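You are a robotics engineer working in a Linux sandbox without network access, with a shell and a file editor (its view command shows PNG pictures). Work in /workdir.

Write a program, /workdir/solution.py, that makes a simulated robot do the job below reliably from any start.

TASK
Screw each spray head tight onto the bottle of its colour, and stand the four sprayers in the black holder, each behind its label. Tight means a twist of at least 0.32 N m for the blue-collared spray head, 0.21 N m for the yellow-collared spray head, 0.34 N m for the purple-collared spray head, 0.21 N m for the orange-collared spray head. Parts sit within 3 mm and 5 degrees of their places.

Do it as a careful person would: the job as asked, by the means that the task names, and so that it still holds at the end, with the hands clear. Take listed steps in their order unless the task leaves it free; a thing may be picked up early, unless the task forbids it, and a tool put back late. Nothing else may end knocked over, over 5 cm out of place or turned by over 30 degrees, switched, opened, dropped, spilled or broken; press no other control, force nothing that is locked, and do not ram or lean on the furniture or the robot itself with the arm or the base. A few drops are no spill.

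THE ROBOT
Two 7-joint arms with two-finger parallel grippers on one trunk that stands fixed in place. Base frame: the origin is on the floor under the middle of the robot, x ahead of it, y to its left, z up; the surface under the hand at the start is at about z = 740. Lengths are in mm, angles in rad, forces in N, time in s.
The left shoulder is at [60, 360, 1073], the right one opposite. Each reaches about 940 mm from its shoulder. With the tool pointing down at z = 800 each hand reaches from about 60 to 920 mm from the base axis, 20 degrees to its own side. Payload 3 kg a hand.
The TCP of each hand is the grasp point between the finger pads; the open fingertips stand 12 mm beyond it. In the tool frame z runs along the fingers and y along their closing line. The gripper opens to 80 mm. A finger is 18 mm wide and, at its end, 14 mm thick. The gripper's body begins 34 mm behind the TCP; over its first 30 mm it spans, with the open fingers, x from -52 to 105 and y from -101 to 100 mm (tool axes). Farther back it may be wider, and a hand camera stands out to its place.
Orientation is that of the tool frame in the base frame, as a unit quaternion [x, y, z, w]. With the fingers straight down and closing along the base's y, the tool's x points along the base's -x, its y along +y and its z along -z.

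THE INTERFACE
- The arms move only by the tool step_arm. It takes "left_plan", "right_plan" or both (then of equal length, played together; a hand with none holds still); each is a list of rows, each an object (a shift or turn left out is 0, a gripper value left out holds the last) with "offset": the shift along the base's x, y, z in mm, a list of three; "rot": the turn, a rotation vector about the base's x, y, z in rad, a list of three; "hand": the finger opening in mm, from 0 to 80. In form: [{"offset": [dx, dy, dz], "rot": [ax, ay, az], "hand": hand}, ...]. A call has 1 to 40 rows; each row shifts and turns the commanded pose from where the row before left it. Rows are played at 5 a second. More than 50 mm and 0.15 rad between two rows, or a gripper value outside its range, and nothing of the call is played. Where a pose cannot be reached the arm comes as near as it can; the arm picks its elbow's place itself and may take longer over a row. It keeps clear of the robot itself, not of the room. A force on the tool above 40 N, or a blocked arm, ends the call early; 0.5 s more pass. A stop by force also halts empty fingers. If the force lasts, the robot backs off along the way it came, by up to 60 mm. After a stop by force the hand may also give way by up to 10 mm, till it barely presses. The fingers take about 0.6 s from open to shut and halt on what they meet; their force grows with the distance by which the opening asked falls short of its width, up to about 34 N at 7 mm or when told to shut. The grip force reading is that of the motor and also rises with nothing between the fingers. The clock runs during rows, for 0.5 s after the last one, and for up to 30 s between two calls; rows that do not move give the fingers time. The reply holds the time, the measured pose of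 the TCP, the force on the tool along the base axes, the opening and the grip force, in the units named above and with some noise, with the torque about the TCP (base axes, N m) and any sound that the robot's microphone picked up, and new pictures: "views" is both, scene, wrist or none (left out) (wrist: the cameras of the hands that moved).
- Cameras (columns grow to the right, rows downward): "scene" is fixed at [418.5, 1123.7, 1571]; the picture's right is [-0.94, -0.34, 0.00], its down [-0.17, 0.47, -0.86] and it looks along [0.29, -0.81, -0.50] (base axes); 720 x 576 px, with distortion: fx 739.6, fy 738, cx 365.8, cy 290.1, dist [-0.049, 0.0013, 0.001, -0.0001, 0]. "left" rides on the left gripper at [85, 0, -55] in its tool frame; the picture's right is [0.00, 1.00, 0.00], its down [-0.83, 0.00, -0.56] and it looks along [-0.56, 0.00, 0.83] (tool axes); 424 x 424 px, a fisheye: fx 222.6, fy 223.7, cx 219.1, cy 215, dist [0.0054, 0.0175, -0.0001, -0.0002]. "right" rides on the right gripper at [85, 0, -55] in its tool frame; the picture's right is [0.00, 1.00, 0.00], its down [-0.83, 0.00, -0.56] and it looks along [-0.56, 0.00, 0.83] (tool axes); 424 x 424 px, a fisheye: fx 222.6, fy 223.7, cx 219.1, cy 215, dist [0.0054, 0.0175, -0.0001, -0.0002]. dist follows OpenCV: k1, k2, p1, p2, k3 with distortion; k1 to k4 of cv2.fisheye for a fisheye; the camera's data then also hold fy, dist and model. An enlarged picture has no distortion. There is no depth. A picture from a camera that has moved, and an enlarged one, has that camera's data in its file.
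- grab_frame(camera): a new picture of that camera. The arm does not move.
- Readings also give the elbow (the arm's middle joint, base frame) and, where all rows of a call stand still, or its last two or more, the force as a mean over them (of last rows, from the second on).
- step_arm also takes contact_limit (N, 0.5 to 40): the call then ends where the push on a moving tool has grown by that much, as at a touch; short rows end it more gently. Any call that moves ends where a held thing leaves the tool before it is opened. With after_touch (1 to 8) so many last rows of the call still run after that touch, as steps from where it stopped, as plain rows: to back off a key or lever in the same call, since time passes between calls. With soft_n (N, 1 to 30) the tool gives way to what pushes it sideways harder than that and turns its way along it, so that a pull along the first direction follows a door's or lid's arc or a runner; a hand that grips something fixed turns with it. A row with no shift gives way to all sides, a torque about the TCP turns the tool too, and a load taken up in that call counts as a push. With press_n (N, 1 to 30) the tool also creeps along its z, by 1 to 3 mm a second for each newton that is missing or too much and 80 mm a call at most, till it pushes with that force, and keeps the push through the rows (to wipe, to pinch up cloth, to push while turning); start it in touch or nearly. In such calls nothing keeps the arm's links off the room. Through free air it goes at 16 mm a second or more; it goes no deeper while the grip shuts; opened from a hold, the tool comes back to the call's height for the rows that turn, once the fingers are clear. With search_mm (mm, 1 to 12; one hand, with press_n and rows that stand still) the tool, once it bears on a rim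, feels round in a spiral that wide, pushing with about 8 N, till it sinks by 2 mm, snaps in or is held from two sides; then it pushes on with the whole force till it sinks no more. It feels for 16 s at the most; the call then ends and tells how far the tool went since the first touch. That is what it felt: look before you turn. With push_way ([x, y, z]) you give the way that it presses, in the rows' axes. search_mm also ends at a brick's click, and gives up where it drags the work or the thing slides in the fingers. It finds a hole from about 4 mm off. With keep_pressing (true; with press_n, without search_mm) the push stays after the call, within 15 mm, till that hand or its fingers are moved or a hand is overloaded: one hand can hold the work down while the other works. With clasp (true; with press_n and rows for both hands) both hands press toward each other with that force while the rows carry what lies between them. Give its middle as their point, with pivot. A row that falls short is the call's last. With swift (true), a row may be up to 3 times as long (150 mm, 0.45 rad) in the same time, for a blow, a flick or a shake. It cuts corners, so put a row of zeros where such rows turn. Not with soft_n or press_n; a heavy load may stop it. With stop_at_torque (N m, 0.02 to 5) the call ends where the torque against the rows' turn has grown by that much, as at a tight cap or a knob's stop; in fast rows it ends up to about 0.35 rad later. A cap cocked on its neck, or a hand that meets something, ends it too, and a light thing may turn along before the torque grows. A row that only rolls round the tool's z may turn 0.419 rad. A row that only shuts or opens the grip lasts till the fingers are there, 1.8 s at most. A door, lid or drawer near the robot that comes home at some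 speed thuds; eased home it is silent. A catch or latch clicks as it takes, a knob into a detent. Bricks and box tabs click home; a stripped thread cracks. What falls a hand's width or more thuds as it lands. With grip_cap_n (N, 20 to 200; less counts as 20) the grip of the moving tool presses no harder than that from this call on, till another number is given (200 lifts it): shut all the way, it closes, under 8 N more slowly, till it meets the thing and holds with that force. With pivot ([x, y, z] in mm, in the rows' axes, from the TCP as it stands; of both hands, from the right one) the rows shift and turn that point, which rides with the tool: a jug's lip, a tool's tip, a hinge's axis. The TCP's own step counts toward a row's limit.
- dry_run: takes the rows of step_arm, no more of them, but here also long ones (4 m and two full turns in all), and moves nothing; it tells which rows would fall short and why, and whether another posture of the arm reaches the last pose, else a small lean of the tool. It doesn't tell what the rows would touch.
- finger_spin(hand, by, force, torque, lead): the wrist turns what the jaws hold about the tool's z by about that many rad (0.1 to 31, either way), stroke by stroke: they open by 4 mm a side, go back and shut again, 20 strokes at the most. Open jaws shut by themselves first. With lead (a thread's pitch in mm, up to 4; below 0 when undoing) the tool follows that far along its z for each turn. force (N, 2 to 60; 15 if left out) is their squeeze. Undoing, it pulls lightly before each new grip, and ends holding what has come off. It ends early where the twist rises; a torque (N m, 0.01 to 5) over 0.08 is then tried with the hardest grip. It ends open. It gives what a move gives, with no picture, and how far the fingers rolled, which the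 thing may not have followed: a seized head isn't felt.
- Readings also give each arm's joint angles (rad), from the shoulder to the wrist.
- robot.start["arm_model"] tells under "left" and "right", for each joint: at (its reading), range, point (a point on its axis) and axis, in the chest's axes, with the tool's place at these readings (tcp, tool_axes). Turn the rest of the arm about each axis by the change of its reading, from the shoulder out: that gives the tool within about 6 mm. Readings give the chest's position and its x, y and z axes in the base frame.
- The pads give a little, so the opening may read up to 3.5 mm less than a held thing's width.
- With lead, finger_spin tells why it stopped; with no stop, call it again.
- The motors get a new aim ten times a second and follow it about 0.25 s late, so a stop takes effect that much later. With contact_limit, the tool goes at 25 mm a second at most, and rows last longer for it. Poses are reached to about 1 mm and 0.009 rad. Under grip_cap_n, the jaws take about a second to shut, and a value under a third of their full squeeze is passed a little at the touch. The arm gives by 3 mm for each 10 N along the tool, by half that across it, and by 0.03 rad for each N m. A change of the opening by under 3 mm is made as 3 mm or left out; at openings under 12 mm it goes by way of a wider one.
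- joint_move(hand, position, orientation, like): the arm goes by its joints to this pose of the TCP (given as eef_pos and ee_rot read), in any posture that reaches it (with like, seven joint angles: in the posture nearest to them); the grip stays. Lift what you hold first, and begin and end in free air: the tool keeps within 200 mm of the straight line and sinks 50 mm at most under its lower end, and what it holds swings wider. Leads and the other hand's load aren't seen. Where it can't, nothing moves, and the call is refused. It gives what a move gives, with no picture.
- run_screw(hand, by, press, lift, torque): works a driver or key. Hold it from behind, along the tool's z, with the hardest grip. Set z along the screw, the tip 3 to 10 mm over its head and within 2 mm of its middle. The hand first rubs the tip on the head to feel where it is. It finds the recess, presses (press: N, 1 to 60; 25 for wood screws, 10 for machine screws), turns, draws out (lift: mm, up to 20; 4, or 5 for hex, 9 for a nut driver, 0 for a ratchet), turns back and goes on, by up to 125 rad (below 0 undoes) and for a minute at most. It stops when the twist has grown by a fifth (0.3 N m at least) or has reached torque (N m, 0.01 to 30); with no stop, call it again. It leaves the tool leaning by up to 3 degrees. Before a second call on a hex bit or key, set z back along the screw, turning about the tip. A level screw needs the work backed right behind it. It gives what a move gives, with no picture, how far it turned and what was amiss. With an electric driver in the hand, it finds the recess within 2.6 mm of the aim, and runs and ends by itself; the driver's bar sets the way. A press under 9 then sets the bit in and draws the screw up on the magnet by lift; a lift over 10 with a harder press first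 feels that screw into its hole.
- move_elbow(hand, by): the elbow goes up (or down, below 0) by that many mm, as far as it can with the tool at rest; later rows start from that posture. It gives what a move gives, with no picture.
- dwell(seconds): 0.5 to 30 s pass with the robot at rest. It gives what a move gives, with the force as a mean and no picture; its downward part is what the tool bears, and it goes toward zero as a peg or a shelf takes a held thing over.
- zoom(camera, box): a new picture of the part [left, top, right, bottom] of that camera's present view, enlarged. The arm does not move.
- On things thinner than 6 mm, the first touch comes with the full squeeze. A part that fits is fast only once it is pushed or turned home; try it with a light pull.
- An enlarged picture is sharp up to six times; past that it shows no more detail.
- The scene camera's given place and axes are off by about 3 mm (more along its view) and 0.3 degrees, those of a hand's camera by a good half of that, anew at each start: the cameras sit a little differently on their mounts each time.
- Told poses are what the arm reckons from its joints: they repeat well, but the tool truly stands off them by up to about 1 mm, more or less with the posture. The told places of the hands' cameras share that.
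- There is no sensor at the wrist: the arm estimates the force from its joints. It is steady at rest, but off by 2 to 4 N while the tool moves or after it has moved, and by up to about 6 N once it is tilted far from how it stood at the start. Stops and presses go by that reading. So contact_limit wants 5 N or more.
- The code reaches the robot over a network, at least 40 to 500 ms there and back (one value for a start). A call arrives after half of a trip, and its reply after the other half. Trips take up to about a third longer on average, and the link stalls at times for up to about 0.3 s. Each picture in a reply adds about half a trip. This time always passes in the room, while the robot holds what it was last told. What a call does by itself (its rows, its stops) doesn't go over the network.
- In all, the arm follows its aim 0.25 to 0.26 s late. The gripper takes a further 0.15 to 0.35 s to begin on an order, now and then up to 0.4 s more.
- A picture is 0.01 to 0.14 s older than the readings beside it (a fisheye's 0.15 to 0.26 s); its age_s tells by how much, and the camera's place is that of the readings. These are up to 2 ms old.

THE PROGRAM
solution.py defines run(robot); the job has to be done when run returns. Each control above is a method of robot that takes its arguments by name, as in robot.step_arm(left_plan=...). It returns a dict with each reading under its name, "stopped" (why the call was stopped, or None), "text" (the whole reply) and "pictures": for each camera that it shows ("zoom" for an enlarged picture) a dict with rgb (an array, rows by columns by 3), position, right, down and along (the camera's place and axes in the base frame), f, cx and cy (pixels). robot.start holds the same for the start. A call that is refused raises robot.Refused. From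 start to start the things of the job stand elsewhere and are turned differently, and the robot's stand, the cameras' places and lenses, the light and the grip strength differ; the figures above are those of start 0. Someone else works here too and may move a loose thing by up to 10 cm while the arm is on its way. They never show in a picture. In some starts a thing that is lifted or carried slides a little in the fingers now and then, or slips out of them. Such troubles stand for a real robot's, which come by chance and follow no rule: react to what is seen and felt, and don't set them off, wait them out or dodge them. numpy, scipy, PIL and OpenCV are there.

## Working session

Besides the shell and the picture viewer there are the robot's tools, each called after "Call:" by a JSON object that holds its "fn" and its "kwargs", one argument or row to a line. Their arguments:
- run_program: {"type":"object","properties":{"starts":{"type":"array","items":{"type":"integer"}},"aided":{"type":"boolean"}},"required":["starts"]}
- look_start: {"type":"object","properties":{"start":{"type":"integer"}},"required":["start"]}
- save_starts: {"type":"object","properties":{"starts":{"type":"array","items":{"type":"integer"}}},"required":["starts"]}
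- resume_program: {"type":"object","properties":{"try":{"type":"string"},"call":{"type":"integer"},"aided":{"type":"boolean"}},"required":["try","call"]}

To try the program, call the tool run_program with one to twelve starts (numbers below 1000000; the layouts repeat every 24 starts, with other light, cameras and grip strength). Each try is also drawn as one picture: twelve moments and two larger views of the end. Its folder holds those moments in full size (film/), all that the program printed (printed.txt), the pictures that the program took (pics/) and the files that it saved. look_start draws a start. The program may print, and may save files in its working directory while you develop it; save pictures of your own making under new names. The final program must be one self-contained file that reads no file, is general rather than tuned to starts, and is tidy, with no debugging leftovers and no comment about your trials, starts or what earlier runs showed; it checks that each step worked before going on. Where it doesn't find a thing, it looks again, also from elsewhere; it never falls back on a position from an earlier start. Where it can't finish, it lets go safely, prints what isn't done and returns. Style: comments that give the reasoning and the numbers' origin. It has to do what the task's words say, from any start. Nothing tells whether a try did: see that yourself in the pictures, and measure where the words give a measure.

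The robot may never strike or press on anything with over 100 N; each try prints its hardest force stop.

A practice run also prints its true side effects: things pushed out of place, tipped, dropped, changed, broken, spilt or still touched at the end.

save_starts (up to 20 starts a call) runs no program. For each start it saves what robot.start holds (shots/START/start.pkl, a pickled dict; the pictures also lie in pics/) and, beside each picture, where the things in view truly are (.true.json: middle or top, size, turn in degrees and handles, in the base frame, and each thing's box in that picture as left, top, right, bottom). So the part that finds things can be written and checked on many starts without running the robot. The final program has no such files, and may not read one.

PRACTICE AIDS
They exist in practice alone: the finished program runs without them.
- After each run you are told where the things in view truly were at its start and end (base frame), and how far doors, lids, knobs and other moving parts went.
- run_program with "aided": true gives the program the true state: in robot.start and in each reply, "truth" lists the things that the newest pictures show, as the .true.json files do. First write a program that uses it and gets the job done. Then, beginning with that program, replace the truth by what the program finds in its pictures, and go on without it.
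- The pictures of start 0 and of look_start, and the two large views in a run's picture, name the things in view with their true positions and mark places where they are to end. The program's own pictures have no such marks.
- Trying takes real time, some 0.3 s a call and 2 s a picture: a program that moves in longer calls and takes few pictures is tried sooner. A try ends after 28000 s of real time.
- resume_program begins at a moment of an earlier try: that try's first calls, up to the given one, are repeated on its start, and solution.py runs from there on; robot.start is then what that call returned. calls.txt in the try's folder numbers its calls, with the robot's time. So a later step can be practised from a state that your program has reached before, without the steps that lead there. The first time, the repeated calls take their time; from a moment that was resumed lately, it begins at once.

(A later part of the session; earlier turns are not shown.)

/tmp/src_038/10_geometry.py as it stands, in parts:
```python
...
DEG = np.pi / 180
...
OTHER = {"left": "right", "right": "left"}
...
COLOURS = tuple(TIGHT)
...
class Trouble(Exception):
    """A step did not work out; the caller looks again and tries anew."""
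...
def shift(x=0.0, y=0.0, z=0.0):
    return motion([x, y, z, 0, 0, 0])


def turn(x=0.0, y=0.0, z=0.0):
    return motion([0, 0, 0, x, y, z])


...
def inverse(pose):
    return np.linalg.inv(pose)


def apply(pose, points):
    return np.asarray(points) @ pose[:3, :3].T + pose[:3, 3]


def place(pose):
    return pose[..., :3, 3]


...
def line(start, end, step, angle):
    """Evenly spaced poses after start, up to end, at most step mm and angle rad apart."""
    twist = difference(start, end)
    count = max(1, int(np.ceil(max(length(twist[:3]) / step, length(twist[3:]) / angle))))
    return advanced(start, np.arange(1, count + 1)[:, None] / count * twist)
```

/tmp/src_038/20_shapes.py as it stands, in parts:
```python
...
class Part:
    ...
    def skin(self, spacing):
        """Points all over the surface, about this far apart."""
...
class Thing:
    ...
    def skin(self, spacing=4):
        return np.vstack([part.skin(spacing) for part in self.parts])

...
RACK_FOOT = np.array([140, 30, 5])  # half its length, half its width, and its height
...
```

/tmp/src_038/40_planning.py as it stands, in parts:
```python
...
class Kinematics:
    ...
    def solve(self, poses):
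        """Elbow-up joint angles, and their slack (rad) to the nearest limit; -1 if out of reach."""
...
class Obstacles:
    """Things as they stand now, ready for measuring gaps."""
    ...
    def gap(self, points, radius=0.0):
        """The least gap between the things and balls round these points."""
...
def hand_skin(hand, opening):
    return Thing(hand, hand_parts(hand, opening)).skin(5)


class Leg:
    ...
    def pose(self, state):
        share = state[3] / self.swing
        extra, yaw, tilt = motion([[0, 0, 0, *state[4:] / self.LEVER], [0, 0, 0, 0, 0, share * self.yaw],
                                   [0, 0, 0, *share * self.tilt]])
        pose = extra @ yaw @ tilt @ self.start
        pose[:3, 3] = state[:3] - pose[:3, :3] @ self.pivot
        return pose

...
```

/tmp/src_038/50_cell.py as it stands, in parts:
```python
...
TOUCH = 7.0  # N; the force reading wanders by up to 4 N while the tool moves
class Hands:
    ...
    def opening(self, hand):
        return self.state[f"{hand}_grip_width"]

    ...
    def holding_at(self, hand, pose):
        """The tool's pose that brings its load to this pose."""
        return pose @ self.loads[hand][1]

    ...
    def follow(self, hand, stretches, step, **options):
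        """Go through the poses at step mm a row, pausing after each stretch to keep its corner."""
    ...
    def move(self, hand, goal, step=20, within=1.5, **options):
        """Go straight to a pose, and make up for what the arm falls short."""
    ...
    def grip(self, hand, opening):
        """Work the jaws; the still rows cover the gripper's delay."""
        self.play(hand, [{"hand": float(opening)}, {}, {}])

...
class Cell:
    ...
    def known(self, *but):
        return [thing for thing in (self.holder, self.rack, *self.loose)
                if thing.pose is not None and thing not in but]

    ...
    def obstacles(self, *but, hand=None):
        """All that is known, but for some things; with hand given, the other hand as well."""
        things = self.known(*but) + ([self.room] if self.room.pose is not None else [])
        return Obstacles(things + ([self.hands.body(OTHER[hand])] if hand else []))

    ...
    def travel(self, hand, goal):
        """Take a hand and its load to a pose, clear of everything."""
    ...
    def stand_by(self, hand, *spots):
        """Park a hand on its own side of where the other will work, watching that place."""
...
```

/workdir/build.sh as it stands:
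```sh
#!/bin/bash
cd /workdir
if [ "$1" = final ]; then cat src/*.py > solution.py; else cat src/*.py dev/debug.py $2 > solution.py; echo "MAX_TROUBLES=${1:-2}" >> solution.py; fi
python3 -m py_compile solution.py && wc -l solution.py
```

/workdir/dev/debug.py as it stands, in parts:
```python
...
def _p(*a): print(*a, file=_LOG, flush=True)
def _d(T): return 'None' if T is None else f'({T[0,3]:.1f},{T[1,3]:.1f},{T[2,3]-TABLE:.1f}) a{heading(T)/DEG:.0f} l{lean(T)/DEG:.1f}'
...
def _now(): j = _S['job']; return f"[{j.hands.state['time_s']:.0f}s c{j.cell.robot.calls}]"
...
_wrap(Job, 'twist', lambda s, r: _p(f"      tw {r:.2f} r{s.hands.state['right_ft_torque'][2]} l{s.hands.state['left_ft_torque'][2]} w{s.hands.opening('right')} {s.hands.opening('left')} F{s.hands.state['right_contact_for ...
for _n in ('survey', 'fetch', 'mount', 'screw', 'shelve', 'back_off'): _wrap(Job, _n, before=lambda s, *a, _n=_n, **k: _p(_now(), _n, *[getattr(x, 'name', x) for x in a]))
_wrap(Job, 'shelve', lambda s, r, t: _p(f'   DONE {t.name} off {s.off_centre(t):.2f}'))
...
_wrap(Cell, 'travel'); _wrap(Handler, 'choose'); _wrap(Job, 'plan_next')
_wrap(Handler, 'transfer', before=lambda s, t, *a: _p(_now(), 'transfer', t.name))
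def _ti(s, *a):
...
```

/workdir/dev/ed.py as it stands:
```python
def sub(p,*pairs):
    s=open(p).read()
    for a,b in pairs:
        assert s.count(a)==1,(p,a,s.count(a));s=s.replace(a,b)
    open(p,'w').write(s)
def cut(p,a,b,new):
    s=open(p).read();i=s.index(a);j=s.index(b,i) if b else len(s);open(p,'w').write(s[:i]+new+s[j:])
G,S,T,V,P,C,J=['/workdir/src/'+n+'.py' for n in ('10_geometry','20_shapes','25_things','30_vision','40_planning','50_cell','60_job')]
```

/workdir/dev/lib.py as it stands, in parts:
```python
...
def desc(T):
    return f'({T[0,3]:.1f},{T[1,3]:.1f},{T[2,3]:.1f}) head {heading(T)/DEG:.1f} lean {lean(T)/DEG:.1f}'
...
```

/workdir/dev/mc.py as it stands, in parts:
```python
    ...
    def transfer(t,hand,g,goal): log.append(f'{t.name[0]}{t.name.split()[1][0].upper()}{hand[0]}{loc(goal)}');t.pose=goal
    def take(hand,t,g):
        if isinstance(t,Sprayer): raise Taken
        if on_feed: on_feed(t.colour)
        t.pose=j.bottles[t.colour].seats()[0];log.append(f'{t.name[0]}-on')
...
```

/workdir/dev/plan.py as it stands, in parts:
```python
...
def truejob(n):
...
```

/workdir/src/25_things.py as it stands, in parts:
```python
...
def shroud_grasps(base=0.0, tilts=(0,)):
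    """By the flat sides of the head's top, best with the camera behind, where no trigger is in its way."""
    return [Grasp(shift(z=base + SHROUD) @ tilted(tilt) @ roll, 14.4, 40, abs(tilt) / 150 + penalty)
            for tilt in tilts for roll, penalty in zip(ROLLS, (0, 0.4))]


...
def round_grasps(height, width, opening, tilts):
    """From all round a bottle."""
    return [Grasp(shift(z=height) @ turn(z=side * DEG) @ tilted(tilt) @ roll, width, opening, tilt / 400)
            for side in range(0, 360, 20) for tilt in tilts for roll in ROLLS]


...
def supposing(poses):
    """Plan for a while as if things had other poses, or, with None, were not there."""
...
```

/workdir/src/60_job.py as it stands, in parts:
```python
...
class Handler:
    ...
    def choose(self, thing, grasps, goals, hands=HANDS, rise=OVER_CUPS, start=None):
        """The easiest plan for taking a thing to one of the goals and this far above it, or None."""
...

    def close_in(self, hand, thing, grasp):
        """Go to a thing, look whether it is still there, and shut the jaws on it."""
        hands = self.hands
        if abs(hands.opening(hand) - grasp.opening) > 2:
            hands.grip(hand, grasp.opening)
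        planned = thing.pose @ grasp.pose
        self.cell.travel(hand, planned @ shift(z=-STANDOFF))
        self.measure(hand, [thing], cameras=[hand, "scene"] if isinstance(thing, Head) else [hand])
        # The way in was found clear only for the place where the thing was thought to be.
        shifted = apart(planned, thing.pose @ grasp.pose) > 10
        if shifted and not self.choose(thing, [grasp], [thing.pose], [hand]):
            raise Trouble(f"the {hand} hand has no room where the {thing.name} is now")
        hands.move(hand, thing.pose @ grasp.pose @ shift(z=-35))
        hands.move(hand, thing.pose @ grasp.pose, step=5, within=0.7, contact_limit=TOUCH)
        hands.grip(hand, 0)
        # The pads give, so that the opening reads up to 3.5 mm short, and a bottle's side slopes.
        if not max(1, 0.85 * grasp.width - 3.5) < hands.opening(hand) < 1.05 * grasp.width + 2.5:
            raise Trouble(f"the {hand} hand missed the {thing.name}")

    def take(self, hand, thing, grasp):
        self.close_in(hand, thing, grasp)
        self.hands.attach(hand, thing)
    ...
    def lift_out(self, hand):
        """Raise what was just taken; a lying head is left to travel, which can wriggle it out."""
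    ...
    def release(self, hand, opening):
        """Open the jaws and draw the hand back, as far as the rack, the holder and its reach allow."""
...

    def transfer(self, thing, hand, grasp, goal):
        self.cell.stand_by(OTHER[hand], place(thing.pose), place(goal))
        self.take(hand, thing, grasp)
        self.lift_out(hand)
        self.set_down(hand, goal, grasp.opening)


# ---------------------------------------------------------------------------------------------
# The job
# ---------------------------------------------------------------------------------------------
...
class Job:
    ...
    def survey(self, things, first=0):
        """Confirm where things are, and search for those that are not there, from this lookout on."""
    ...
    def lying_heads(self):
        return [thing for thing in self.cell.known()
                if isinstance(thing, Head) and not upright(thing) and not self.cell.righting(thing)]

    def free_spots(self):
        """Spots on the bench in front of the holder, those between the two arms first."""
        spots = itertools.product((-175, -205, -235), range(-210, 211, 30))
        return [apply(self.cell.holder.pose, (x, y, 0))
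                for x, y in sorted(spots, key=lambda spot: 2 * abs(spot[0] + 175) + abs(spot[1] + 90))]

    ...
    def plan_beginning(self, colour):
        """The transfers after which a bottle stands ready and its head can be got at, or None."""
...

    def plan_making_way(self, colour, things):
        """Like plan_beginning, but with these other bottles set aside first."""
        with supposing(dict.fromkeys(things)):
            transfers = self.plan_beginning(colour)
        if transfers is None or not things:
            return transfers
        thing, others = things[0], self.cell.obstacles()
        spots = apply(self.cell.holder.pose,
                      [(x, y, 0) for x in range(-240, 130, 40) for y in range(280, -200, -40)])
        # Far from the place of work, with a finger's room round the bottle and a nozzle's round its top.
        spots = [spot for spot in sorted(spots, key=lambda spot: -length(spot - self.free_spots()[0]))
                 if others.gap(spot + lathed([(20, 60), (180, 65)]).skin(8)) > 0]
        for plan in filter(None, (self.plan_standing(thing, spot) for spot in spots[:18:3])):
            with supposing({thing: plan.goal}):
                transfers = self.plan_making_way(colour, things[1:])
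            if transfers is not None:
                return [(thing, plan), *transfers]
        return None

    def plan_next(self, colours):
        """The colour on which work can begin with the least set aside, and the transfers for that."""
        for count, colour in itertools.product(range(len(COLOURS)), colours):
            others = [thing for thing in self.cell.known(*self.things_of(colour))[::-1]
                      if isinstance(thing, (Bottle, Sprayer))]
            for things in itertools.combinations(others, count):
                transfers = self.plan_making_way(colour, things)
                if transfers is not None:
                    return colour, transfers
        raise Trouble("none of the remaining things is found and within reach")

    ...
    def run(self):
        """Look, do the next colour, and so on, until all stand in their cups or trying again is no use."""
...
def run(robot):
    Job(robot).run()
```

```bash
cd /workdir && cat > /tmp/e.py <<'EOF'
exec(open('/workdir/dev/ed.py').read())
sub(J,('''    def close_in(self, hand, thing, grasp):
        """Go to a thing, look whether it is still there, and shut the jaws on it."""
''','''    def approach(self, hand, thing, grasp):
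        """Go to a thing, look whether it is still there, and bring the fingers up to it."""
'''),('''contact_limit=TOUCH)
        hands.grip(hand, 0)
        # The pads give, so that the opening reads up to 3.5 mm short, and a bottle's side slopes.
        if not max(1, 0.85 * grasp.width - 3.5) < hands.opening(hand) < 1.05 * grasp.width + 2.5:
''','''contact_limit=TOUCH)

    def close_in(self, hand, thing, grasp):
        self.approach(hand, thing, grasp)
        self.hands.grip(hand, 0)
        # The pads give, so that the opening reads up to 3.5 mm short, and a bottle's side slopes.
        if not max(1, 0.85 * grasp.width - 3.5) < self.hands.opening(hand) < 1.05 * grasp.width + 2.5:
'''),('''    def transfer(self, thing, hand, grasp, goal):
        self.cell.stand_by(OTHER[hand], place(thing.pose), place(goal))
''','''    def transfer(self, thing, hand, grasp, goal):
        """Carry a thing to a goal on the table, or, with a grasp of no width, push it that way."""
        self.cell.stand_by(OTHER[hand], place(thing.pose), place(goal))
        if not grasp.width:
            self.approach(hand, thing, grasp)
            self.hands.follow(hand, [[goal @ grasp.pose]], 5, contact_limit=TOUCH)
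            self.release(hand, 0)
            raise Trouble(f"the {thing.name} may have turned as it was pushed")
'''),('''    def plan_making_way(self, colour, things):
        """Like plan_beginning, but with these other bottles set aside first."""
        with supposing(dict.fromkeys(things)):
            transfers = self.plan_beginning(colour)
''','''    def plan_pushing(self, colour):
        """For a head that no grip fits, a push with shut fingers towards the open bench, or None."""
        head = self.heads[colour]
        if head not in self.lying_heads():
            return None
        others, top = Obstacles(self.cell.known(head)), head.skin()[head.skin()[:, 2] > 0]
        middle = apply(head.pose, (8, 0, 28))  # between the points that it rests on
        x, y, _ = self.free_spots()[0] - middle
        for angle, back in itertools.product(sorted(range(-100, 101, 20), key=abs), (35, 50, 65, 80)):
            way = shift(*middle) @ turn(z=np.arctan2(y, x) + angle * DEG)
            # The fingertips stay over the rack's foot; the head can slide along its edge.
            start = inverse(head.pose) @ way @ shift(-back, 0, 9)
            *passed, goal = (shift(*distance * way[:2, 0]) @ head.pose for distance in (20, 40, 55))
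            if all(others.gap(apply(shift(z=RACK_FOOT[2] + 1) @ pose, top)) > 0 for pose in passed):
                pushes = [push._replace(pose=start @ push.pose)
                          for push in round_grasps(0, 0, 0, (0, 20, 40, 55))]
                plan = self.handler.choose(head, pushes, [goal])
                if plan:
                    return [(head, plan)]
        return None

    def plan_making_way(self, planner, colour, things):
        """The transfers that a planner finds for a colour once these other bottles are set aside."""
        with supposing(dict.fromkeys(things)):
            transfers = planner(colour)
'''),('self.plan_making_way(colour, things[1:])','self.plan_making_way(planner, colour, things[1:])'),
('''        for count, colour in itertools.product(range(len(COLOURS)), colours):
''','''        planners = self.plan_beginning, self.plan_pushing
        for planner, count, colour in itertools.product(planners, range(len(COLOURS)), colours):
'''),('self.plan_making_way(colour, things)','self.plan_making_way(planner, colour, things)'))
EOF
python3 /tmp/e.py; cat > dev/under.py <<'EOF'
# practice only: lay a head with its tube under the rack, then do the job
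def _main(j):
    j.survey(j.cell.loose);c,H,hands=j.cell,j.handler,j.hands
    R=np.random.default_rng(int(abs(c.robot.start['left_eef_pos'][0])*10))
    h=j.heads[('yellow','purple')[R.integers(2)]]
    for _ in range(30):
        goal=c.holder.pose@shift(R.uniform(-125,-85),R.uniform(-275,-262),80)@turn(z=(-90+R.uniform(-30,30))*DEG)@turn(y=-55*DEG)
        ob=c.obstacles(h)
        p=ob.gap(apply(goal,h.skin()))>3 and H.choose(h,shroud_grasps(0,(-15,0,15)),[goal,goal@turn(z=np.pi)],rise=0)
        if p and ob.gap(apply(p.goal,h.skin()))>3: break
    c.stand_by(OTHER[p.hand],place(h.pose));H.take(p.hand,h,p.grasp);H.lift_out(p.hand)
    c.travel(p.hand,hands.holding_at(p.hand,shift(*100*p.goal[:2,2],10)@p.goal))
    hands.move(p.hand,hands.holding_at(p.hand,p.goal),step=8,contact_limit=TOUCH);H.release(p.hand,40)
    h.pose=None;j.run()
EOF
cat > /tmp/t.py <<'EOF'
__name__='x'
exec(open('/workdir/dev/mc.py').read())
for n in (0,3,4,6,9,22):
    j=truejob(n);c=j.cell;H=j.handler;R=np.random.default_rng(n);h=j.heads['yellow'];o=[]
    for _ in range(8):
        goal=c.holder.pose@shift(R.uniform(-125,-85),R.uniform(-275,-262),80)@turn(z=(-90+R.uniform(-30,30))*DEG)@turn(y=-55*DEG)@turn(z=np.pi)
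        ob=c.obstacles(h)
        p=H.choose(h,shroud_grasps(0,(-15,0,15)),[goal],rise=0)
        o.append((round(ob.gap(apply(goal,h.skin()))),round(ob.gap(apply(goal@turn(z=np.pi),h.skin()))),p and p.hand))
    print(n,o)
EOF
python3 /tmp/t.py
```

```text
0 [(3, -4, 'right'), (3, -3, 'right'), (1, -5, 'right'), (2, -4, None), (2, -7, 'right'), (7, -3, 'right'), (3, -2, None), (7, -4, 'right')]
3 [(7, -5, 'right'), (4, -6, 'right'), (0, -6, 'right'), (7, -2, 'right'), (0, -5, 'right'), (5, -6, 'right'), (3, -5, 'right'), (0, -6, 'right')]
4 [(4, -4, 'right'), (7, -2, 'right'), (3, -6, 'right'), (4, -5, 'right'), (2, -5, 'right'), (2, -4, 'right'), (7, -4, 'right'), (5, -5, 'right')]
6 [(6, -5, 'right'), (4, -4, 'right'), (3, -6, 'right'), (5, -5, 'right'), (4, -3, 'right'), (3, -7, 'right'), (7, -6, 'right'), (7, -2, 'right')]
9 [(6, -6, 'right'), (4, -4, 'right'), (2, -3, None), (4, -2, 'right'), (0, -3, 'right'), (5, -6, 'right'), (7, -2, 'right'), (2, -3, 'right')]
22 [(1, -2, 'left'), (4, -5, 'right'), (2, -4, 'left'), (4, -3, 'left'), (4, -3, 'right'), (6, -5, 'left'), (7, -3, 'right'), (7, -4, 'right')]
```

```bash
cd /workdir && python3 - <<'EOF'
s=open('dev/under.py').read()
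s=s.replace("@turn(y=-55*DEG)\n","@turn(y=-55*DEG)@turn(z=np.pi)\n").replace("[goal,goal@turn(z=np.pi)]","[goal]").replace("('yellow','purple')[R.integers(2)]","'yellow'")
s=s.replace("    h.pose=None;j.run()","""    sc=j.screw
    def screw(s):
        if s.colour==h.colour: print('MOUNTED');raise KeyboardInterrupt
        sc(s)
    j.screw=screw;h.pose=None;j.run()""")
open('dev/under.py','w').write(s)
s=open('dev/debug.py').read()
s=s.replace("*[getattr(x, 'name', x) for x in a]","*[getattr(x, 'name', x) for x in a if not isinstance(x, list)]").replace("_p(_now(), 'transfer', t.name)","_p(_now(), 'transfer', t.name, a[0], a[1].width, _d(a[2]))")
open('dev/debug.py','w').write(s)
EOF
./build.sh 7 dev/under.py
```

```text
2324 solution.py
```

Call:
{"fn": "run_program", "kwargs": {
  "starts": [0,3,4,6,9,22],
  "aided": true
}}

```text
start 0: the program ran to its end; ended at 45 s after 45 calls; force stops 0; side effects: none; picture: runs/040_start0/film.png
truly, at the start (base frame, mm): blue bottle middle [719.0, 344.0, 809.0], turned -91.0 degrees; yellow bottle middle [639.0, 199.0, 811.0], turned -109.0 degrees; purple bottle middle [864.0, 354.0, 809.0], turned -83.0 degrees; orange bottle middle [545.0, 344.0, 811.0], turned -61.0 degrees; blue-collared spray head middle [813.0, -235.0, 839.0], turned -90.0 degrees; yellow-collared spray head middle [603.0, -235.0, 839.0], turned -90.0 degrees; purple-collared spray head middle [673.0, -235.0, 839.0], turned -90.0 degrees; orange-collared spray head middle [743.0, -235.0, 839.0], turned -90.0 degrees; yellow trigger middle [603.0, -207.0, 885.0], turned to -0.0 degrees (shut 0.0, open 20.0); purple trigger middle [673.0, -207.0, 885.0], turned to -0.0 degrees (shut 0.0, open 20.0); orange trigger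 middle [743.0, -207.0, 885.0], turned to -0.0 degrees (shut 0.0, open 20.0); blue trigger middle [813.0, -207.0, 885.0], turned to -0.0 degrees (shut 0.0, open 20.0); lane divider middle [648.0, -525.0, 775.0], turned -90.0 degrees; price ticket middle [593.0, -585.0, 767.0], turned -90.0 degrees
truly, at the end (base frame, mm): blue bottle middle [719.0, 344.0, 809.0], turned -91.0 degrees; yellow bottle middle [639.0, 199.0, 811.0], turned -109.0 degrees; purple bottle middle [864.0, 354.0, 809.0], turned -83.0 degrees; orange bottle middle [545.0, 344.0, 811.0], turned -61.0 degrees; blue-collared spray head middle [813.0, -235.0, 839.0], turned -90.0 degrees; yellow-collared spray head middle [607.0, -255.0, 842.0], turned -137.0 degrees; purple-collared spray head middle [673.0, -235.0, 839.0], turned -90.0 degrees; orange-collared spray head middle [743.0, -235.0, 839.0], turned -90.0 degrees; yellow trigger middle [637.0, -220.0, 871.0], turned to -0.0 degrees (shut 0.0, open 20.0); purple trigger middle [673.0, -207.0, 885.0], turned to -0.0 degrees (shut 0.0, open 20.0); orange trigger middle [743.0, -207.0, 885.0], turned to -0.0 degrees (shut 0.0, open 20.0); blue trigger middle [813.0, -207.0, 885.0], turned to -0.0 degrees (shut 0.0, open 20.0); lane divider middle [648.0, -525.0, 775.0], turned -90.0 degrees; price ticket middle [593.0, -585.0, 767.0], turned -90.0 degrees
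truly, parts that move: yellow trigger turns from 0 (shut) to 20 (open) degrees: -0 at the start, -0 to -0 on the way, -0 at the end; purple trigger turns from 0 (shut) to 20 (open) degrees: -0 at the start, -0 to -0 on the way, -0 at the end; orange trigger turns from 0 (shut) to 20 (open) degrees: -0 at the start, -0 to -0 on the way, -0 at the end; blue trigger turns from 0 (shut) to 20 (open) degrees: -0 at the start, -0 to -0 on the way, -0 at the end
CRASH

start 3: the program ran to its end; ended at 56 s after 44 calls; force stops 0; side effects: washed yellow head is still touched; picture: runs/040_start3/film.png
truly, at the start (base frame, mm): blue bottle middle [714.0, 294.0, 809.0], turned -97.0 degrees; yellow bottle middle [543.0, 99.0, 811.0], turned -127.0 degrees; purple bottle middle [937.0, 274.0, 809.0], turned -46.0 degrees; orange bottle middle [593.0, 265.0, 811.0], turned 175.0 degrees; blue-collared spray head middle [813.0, -285.0, 839.0], turned -90.0 degrees; yellow-collared spray head middle [603.0, -285.0, 839.0], turned -90.0 degrees; purple-collared spray head middle [673.0, -285.0, 839.0], turned -90.0 degrees; orange-collared spray head middle [743.0, -285.0, 839.0], turned -90.0 degrees; purple trigger middle [673.0, -257.0, 885.0], turned to -0.0 degrees (shut 0.0, open 20.0); yellow trigger middle [603.0, -257.0, 885.0], turned to -0.0 degrees (shut 0.0, open 20.0); orange trigger middle [743.0, -257.0, 885.0], turned to -0.0 degrees (shut 0.0, open 20.0); blue trigger middle [813.0, -257.0, 885.0], turned to -0.0 degrees (shut 0.0, open 20.0)
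truly, at the end (base frame, mm): blue bottle middle [714.0, 294.0, 809.0], turned -97.0 degrees; yellow bottle middle [543.0, 99.0, 811.0], turned -127.0 degrees; purple bottle middle [937.0, 274.0, 809.0], turned -46.0 degrees; orange bottle middle [593.0, 265.0, 811.0], turned 175.0 degrees; blue-collared spray head middle [813.0, -285.0, 839.0], turned -90.0 degrees; yellow-collared spray head middle [602.0, -285.0, 979.0], turned -90.0 degrees; purple-collared spray head middle [673.0, -285.0, 839.0], turned -90.0 degrees; orange-collared spray head middle [743.0, -285.0, 839.0], turned -90.0 degrees; yellow trigger middle [602.0, -257.0, 1026.0], turned to -0.0 degrees (shut 0.0, open 20.0); purple trigger middle [673.0, -257.0, 885.0], turned to -0.0 degrees (shut 0.0, open 20.0); orange trigger middle [743.0, -257.0, 885.0], turned to -0.0 degrees (shut 0.0, open 20.0); blue trigger middle [813.0, -257.0, 885.0], turned to -0.0 degrees (shut 0.0, open 20.0); lane divider middle [648.0, -575.0, 775.0], turned -90.0 degrees; price ticket middle [593.0, -635.0, 767.0], turned -90.0 degrees
truly, parts that move: purple trigger turns from 0 (shut) to 20 (open) degrees: -0 at the start, -0 to -0 on the way, -0 at the end; yellow trigger turns from 0 (shut) to 20 (open) degrees: -0 at the start, -0 to -0 on the way, -0 at the end; orange trigger turns from 0 (shut) to 20 (open) degrees: -0 at the start, -0 to -0 on the way, -0 at the end; blue trigger turns from 0 (shut) to 20 (open) degrees: -0 at the start, -0 to -0 on the way, -0 at the end
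CRASH

start 4: the program ran to its end; ended at 44 s after 43 calls; force stops 0; side effects: washed yellow head is still touched; picture: runs/040_start4/film.png
truly, at the start (base frame, mm): blue bottle middle [680.0, 291.0, 809.0], turned -97.0 degrees; yellow bottle middle [544.0, 162.0, 811.0], turned -122.0 degrees; purple bottle middle [866.0, 230.0, 809.0], turned -156.0 degrees; orange bottle middle [557.0, 296.0, 811.0], turned -87.0 degrees; blue-collared spray head middle [813.0, -285.0, 839.0], turned -90.0 degrees; yellow-collared spray head middle [603.0, -285.0, 839.0], turned -90.0 degrees; purple-collared spray head middle [673.0, -285.0, 839.0], turned -90.0 degrees; orange-collared spray head middle [743.0, -285.0, 839.0], turned -90.0 degrees; yellow trigger middle [603.0, -257.0, 885.0], turned to -0.0 degrees (shut 0.0, open 20.0); purple trigger middle [673.0, -257.0, 885.0], turned to -0.0 degrees (shut 0.0, open 20.0); orange trigger middle [743.0, -257.0, 885.0], turned to -0.0 degrees (shut 0.0, open 20.0); blue trigger middle [813.0, -257.0, 885.0], turned to -0.0 degrees (shut 0.0, open 20.0)
truly, at the end (base frame, mm): blue bottle middle [680.0, 291.0, 809.0], turned -97.0 degrees; yellow bottle middle [544.0, 162.0, 811.0], turned -122.0 degrees; purple bottle middle [866.0, 230.0, 809.0], turned -156.0 degrees; orange bottle middle [557.0, 296.0, 811.0], turned -87.0 degrees; blue-collared spray head middle [813.0, -285.0, 839.0], turned -90.0 degrees; yellow-collared spray head middle [602.0, -286.0, 979.0], turned -90.0 degrees; purple-collared spray head middle [673.0, -285.0, 839.0], turned -90.0 degrees; orange-collared spray head middle [743.0, -285.0, 839.0], turned -90.0 degrees; yellow trigger middle [602.0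, -258.0, 1026.0], turned to -0.0 degrees (shut 0.0, open 20.0); purple trigger middle [673.0, -257.0, 885.0], turned to -0.0 degrees (shut 0.0, open 20.0); orange trigger middle [743.0, -257.0, 885.0], turned to -0.0 degrees (shut 0.0, open 20.0); blue trigger middle [813.0, -257.0, 885.0], turned to -0.0 degrees (shut 0.0, open 20.0); lane divider middle [648.0, -575.0, 775.0], turned -90.0 degrees; price ticket middle [593.0, -635.0, 767.0], turned -90.0 degrees
truly, parts that move: yellow trigger turns from 0 (shut) to 20 (open) degrees: -0 at the start, -0 to -0 on the way, -0 at the end; purple trigger turns from 0 (shut) to 20 (open) degrees: -0 at the start, -0 to -0 on the way, -0 at the end; orange trigger turns from 0 (shut) to 20 (open) degrees: -0 at the start, -0 to -0 on the way, -0 at the end; blue trigger turns from 0 (shut) to 20 (open) degrees: -0 at the start, -0 to -0 on the way, -0 at the end
CRASH

start 6: the program ran to its end; ended at 247 s after 133 calls; force stops 0; side effects: none; picture: runs/040_start6/film.png
truly, at the start (base frame, mm): blue bottle middle [617.0, 81.0, 809.0], turned -81.0 degrees; yellow bottle middle [482.0, -30.0, 811.0], turned -97.0 degrees; purple bottle middle [834.0, 55.0, 809.0], turned -53.0 degrees; orange bottle middle [475.0, 104.0, 811.0], turned -23.0 degrees; blue-collared spray head middle [713.0, -485.0, 839.0], turned -90.0 degrees; yellow-collared spray head middle [503.0, -485.0, 839.0], turned -90.0 degrees; purple-collared spray head middle [573.0, -485.0, 839.0], turned -90.0 degrees; orange-collared spray head middle [643.0, -485.0, 839.0], turned -90.0 degrees; yellow trigger middle [503.0, -457.0, 885.0], turned to -0.0 degrees (shut 0.0, open 20.0); purple trigger middle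 [573.0, -457.0, 885.0], turned to -0.0 degrees (shut 0.0, open 20.0); orange trigger middle [643.0, -457.0, 885.0], turned to -0.0 degrees (shut 0.0, open 20.0); blue trigger middle [713.0, -457.0, 885.0], turned to -0.0 degrees (shut 0.0, open 20.0)
truly, at the end (base frame, mm): blue bottle middle [617.0, 81.0, 809.0], turned -81.0 degrees; yellow bottle middle [435.0, -160.0, 811.0], turned -112.0 degrees; purple bottle middle [834.0, 55.0, 809.0], turned -53.0 degrees; orange bottle middle [475.0, 104.0, 811.0], turned -23.0 degrees; blue-collared spray head middle [713.0, -485.0, 839.0], turned -90.0 degrees; yellow-collared spray head middle [435.0, -177.0, 845.0], turned 89.0 degrees; purple-collared spray head middle [573.0, -485.0, 839.0], turned -90.0 degrees; orange-collared spray head middle [643.0, -485.0, 839.0], turned -90.0 degrees; yellow trigger middle [434.0, -205.0, 892.0], turned to -0.0 degrees (shut 0.0, open 20.0); purple trigger middle [573.0, -457.0, 885.0], turned to -0.0 degrees (shut 0.0, open 20.0); orange trigger middle [643.0, -457.0, 885.0], turned to -0.0 degrees (shut 0.0, open 20.0); blue trigger middle [713.0, -457.0, 885.0], turned to -0.0 degrees (shut 0.0, open 20.0)
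truly, parts that move: yellow trigger turns from 0 (shut) to 20 (open) degrees: -0 at the start, -0 to -0 on the way, -0 at the end; purple trigger turns from 0 (shut) to 20 (open) degrees: -0 at the start, -0 to -0 on the way, -0 at the end; orange trigger turns from 0 (shut) to 20 (open) degrees: -0 at the start, -0 to -0 on the way, -0 at the end; blue trigger turns from 0 (shut) to 20 (open) degrees: -0 at the start, -0 to -0 on the way, -0 at the end
MOUNTED

start 9: the program ran to its end; ended at 55 s after 43 calls; force stops 0; side effects: washed yellow head is still touched; picture: runs/040_start9/film.png
truly, at the start (base frame, mm): blue bottle middle [706.0, 349.0, 809.0], turned -84.0 degrees; yellow bottle middle [617.0, 138.0, 811.0], turned -100.0 degrees; purple bottle middle [864.0, 339.0, 809.0], turned -80.0 degrees; orange bottle middle [553.0, 348.0, 811.0], turned -34.0 degrees; blue-collared spray head middle [813.0, -235.0, 839.0], turned -90.0 degrees; yellow-collared spray head middle [603.0, -235.0, 839.0], turned -90.0 degrees; purple-collared spray head middle [673.0, -235.0, 839.0], turned -90.0 degrees; orange-collared spray head middle [743.0, -235.0, 839.0], turned -90.0 degrees; yellow trigger middle [603.0, -207.0, 885.0], turned to -0.0 degrees (shut 0.0, open 20.0); purple trigger middle [673.0, -207.0, 885.0], turned to -0.0 degrees (shut 0.0, open 20.0); orange trigger middle [743.0, -207.0, 885.0], turned to -0.0 degrees (shut 0.0, open 20.0); blue trigger middle [813.0, -207.0, 885.0], turned to -0.0 degrees (shut 0.0, open 20.0)
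truly, at the end (base frame, mm): blue bottle middle [706.0, 349.0, 809.0], turned -84.0 degrees; yellow bottle middle [617.0, 138.0, 811.0], turned -100.0 degrees; purple bottle middle [864.0, 339.0, 809.0], turned -80.0 degrees; orange bottle middle [553.0, 348.0, 811.0], turned -34.0 degrees; blue-collared spray head middle [813.0, -235.0, 839.0], turned -90.0 degrees; yellow-collared spray head middle [602.0, -236.0, 980.0], turned -90.0 degrees; purple-collared spray head middle [673.0, -235.0, 839.0], turned -90.0 degrees; orange-collared spray head middle [743.0, -235.0, 839.0], turned -90.0 degrees; yellow trigger middle [603.0, -207.0, 1026.0], turned to -0.0 degrees (shut 0.0, open 20.0); purple trigger middle [673.0, -207.0, 885.0], turned to -0.0 degrees (shut 0.0, open 20.0); orange trigger middle [743.0, -207.0, 885.0], turned to -0.0 degrees (shut 0.0, open 20.0); blue trigger middle [813.0, -207.0, 885.0], turned to -0.0 degrees (shut 0.0, open 20.0); lane divider middle [648.0, -525.0, 775.0], turned -90.0 degrees; price ticket middle [593.0, -585.0, 767.0], turned -90.0 degrees
truly, parts that move: yellow trigger turns from 0 (shut) to 20 (open) degrees: -0 at the start, -0 to -0 on the way, -0 at the end; purple trigger turns from 0 (shut) to 20 (open) degrees: -0 at the start, -0 to -0 on the way, -0 at the end; orange trigger turns from 0 (shut) to 20 (open) degrees: -0 at the start, -0 to -0 on the way, -0 at the end; blue trigger turns from 0 (shut) to 20 (open) degrees: -0 at the start, -0 to -0 on the way, -0 at the end
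CRASH

start 22: the program ran to its end; ended at 48 s after 48 calls; force stops 0; side effects: washed yellow head is still touched; picture: runs/040_start22/film.png
truly, at the start (base frame, mm): blue bottle middle [711.0, 388.0, 809.0], turned -86.0 degrees; yellow bottle middle [558.0, 224.0, 811.0], turned -101.0 degrees; purple bottle middle [908.0, 261.0, 809.0], turned -136.0 degrees; orange bottle middle [596.0, 343.0, 811.0], turned -78.0 degrees; blue-collared spray head middle [813.0, -185.0, 839.0], turned -90.0 degrees; yellow-collared spray head middle [603.0, -185.0, 839.0], turned -90.0 degrees; purple-collared spray head middle [673.0, -185.0, 839.0], turned -90.0 degrees; orange-collared spray head middle [743.0, -185.0, 839.0], turned -90.0 degrees; yellow trigger middle [603.0, -157.0, 885.0], turned to -0.0 degrees (shut 0.0, open 20.0); purple trigger middle [673.0, -157.0, 885.0], turned to -0.0 degrees (shut 0.0, open 20.0); orange trigger middle [743.0, -157.0, 885.0], turned to -0.0 degrees (shut 0.0, open 20.0); blue trigger middle [813.0, -157.0, 885.0], turned to -0.0 degrees (shut 0.0, open 20.0); lane divider middle [648.0, -475.0, 775.0], turned -90.0 degrees; price ticket middle [593.0, -535.0, 767.0], turned -90.0 degrees
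truly, at the end (base frame, mm): blue bottle middle [711.0, 388.0, 809.0], turned -86.0 degrees; yellow bottle middle [558.0, 224.0, 811.0], turned -101.0 degrees; purple bottle middle [908.0, 261.0, 809.0], turned -136.0 degrees; orange bottle middle [596.0, 343.0, 811.0], turned -78.0 degrees; blue-collared spray head middle [813.0, -185.0, 839.0], turned -90.0 degrees; yellow-collared spray head middle [604.0, -185.0, 980.0], turned -90.0 degrees; purple-collared spray head middle [673.0, -185.0, 839.0], turned -90.0 degrees; orange-collared spray head middle [743.0, -185.0, 839.0], turned -90.0 degrees; yellow trigger middle [604.0, -157.0, 1026.0], turned to -0.0 degrees (shut 0.0, open 20.0); purple trigger middle [673.0, -157.0, 885.0], turned to -0.0 degrees (shut 0.0, open 20.0); orange trigger middle [743.0, -157.0, 885.0], turned to -0.0 degrees (shut 0.0, open 20.0); blue trigger middle [813.0, -157.0, 885.0], turned to -0.0 degrees (shut 0.0, open 20.0); lane divider middle [648.0, -475.0, 775.0], turned -90.0 degrees; price ticket middle [593.0, -535.0, 767.0], turned -90.0 degrees
truly, parts that move: yellow trigger turns from 0 (shut) to 20 (open) degrees: -0 at the start, -0 to -0 on the way, -0 at the end; purple trigger turns from 0 (shut) to 20 (open) degrees: -0 at the start, -0 to -0 on the way, -0 at the end; orange trigger turns from 0 (shut) to 20 (open) degrees: -0 at the start, -0 to -0 on the way, -0 at the end; blue trigger turns from 0 (shut) to 20 (open) degrees: -0 at the start, -0 to -0 on the way, -0 at the end
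CRASH
```

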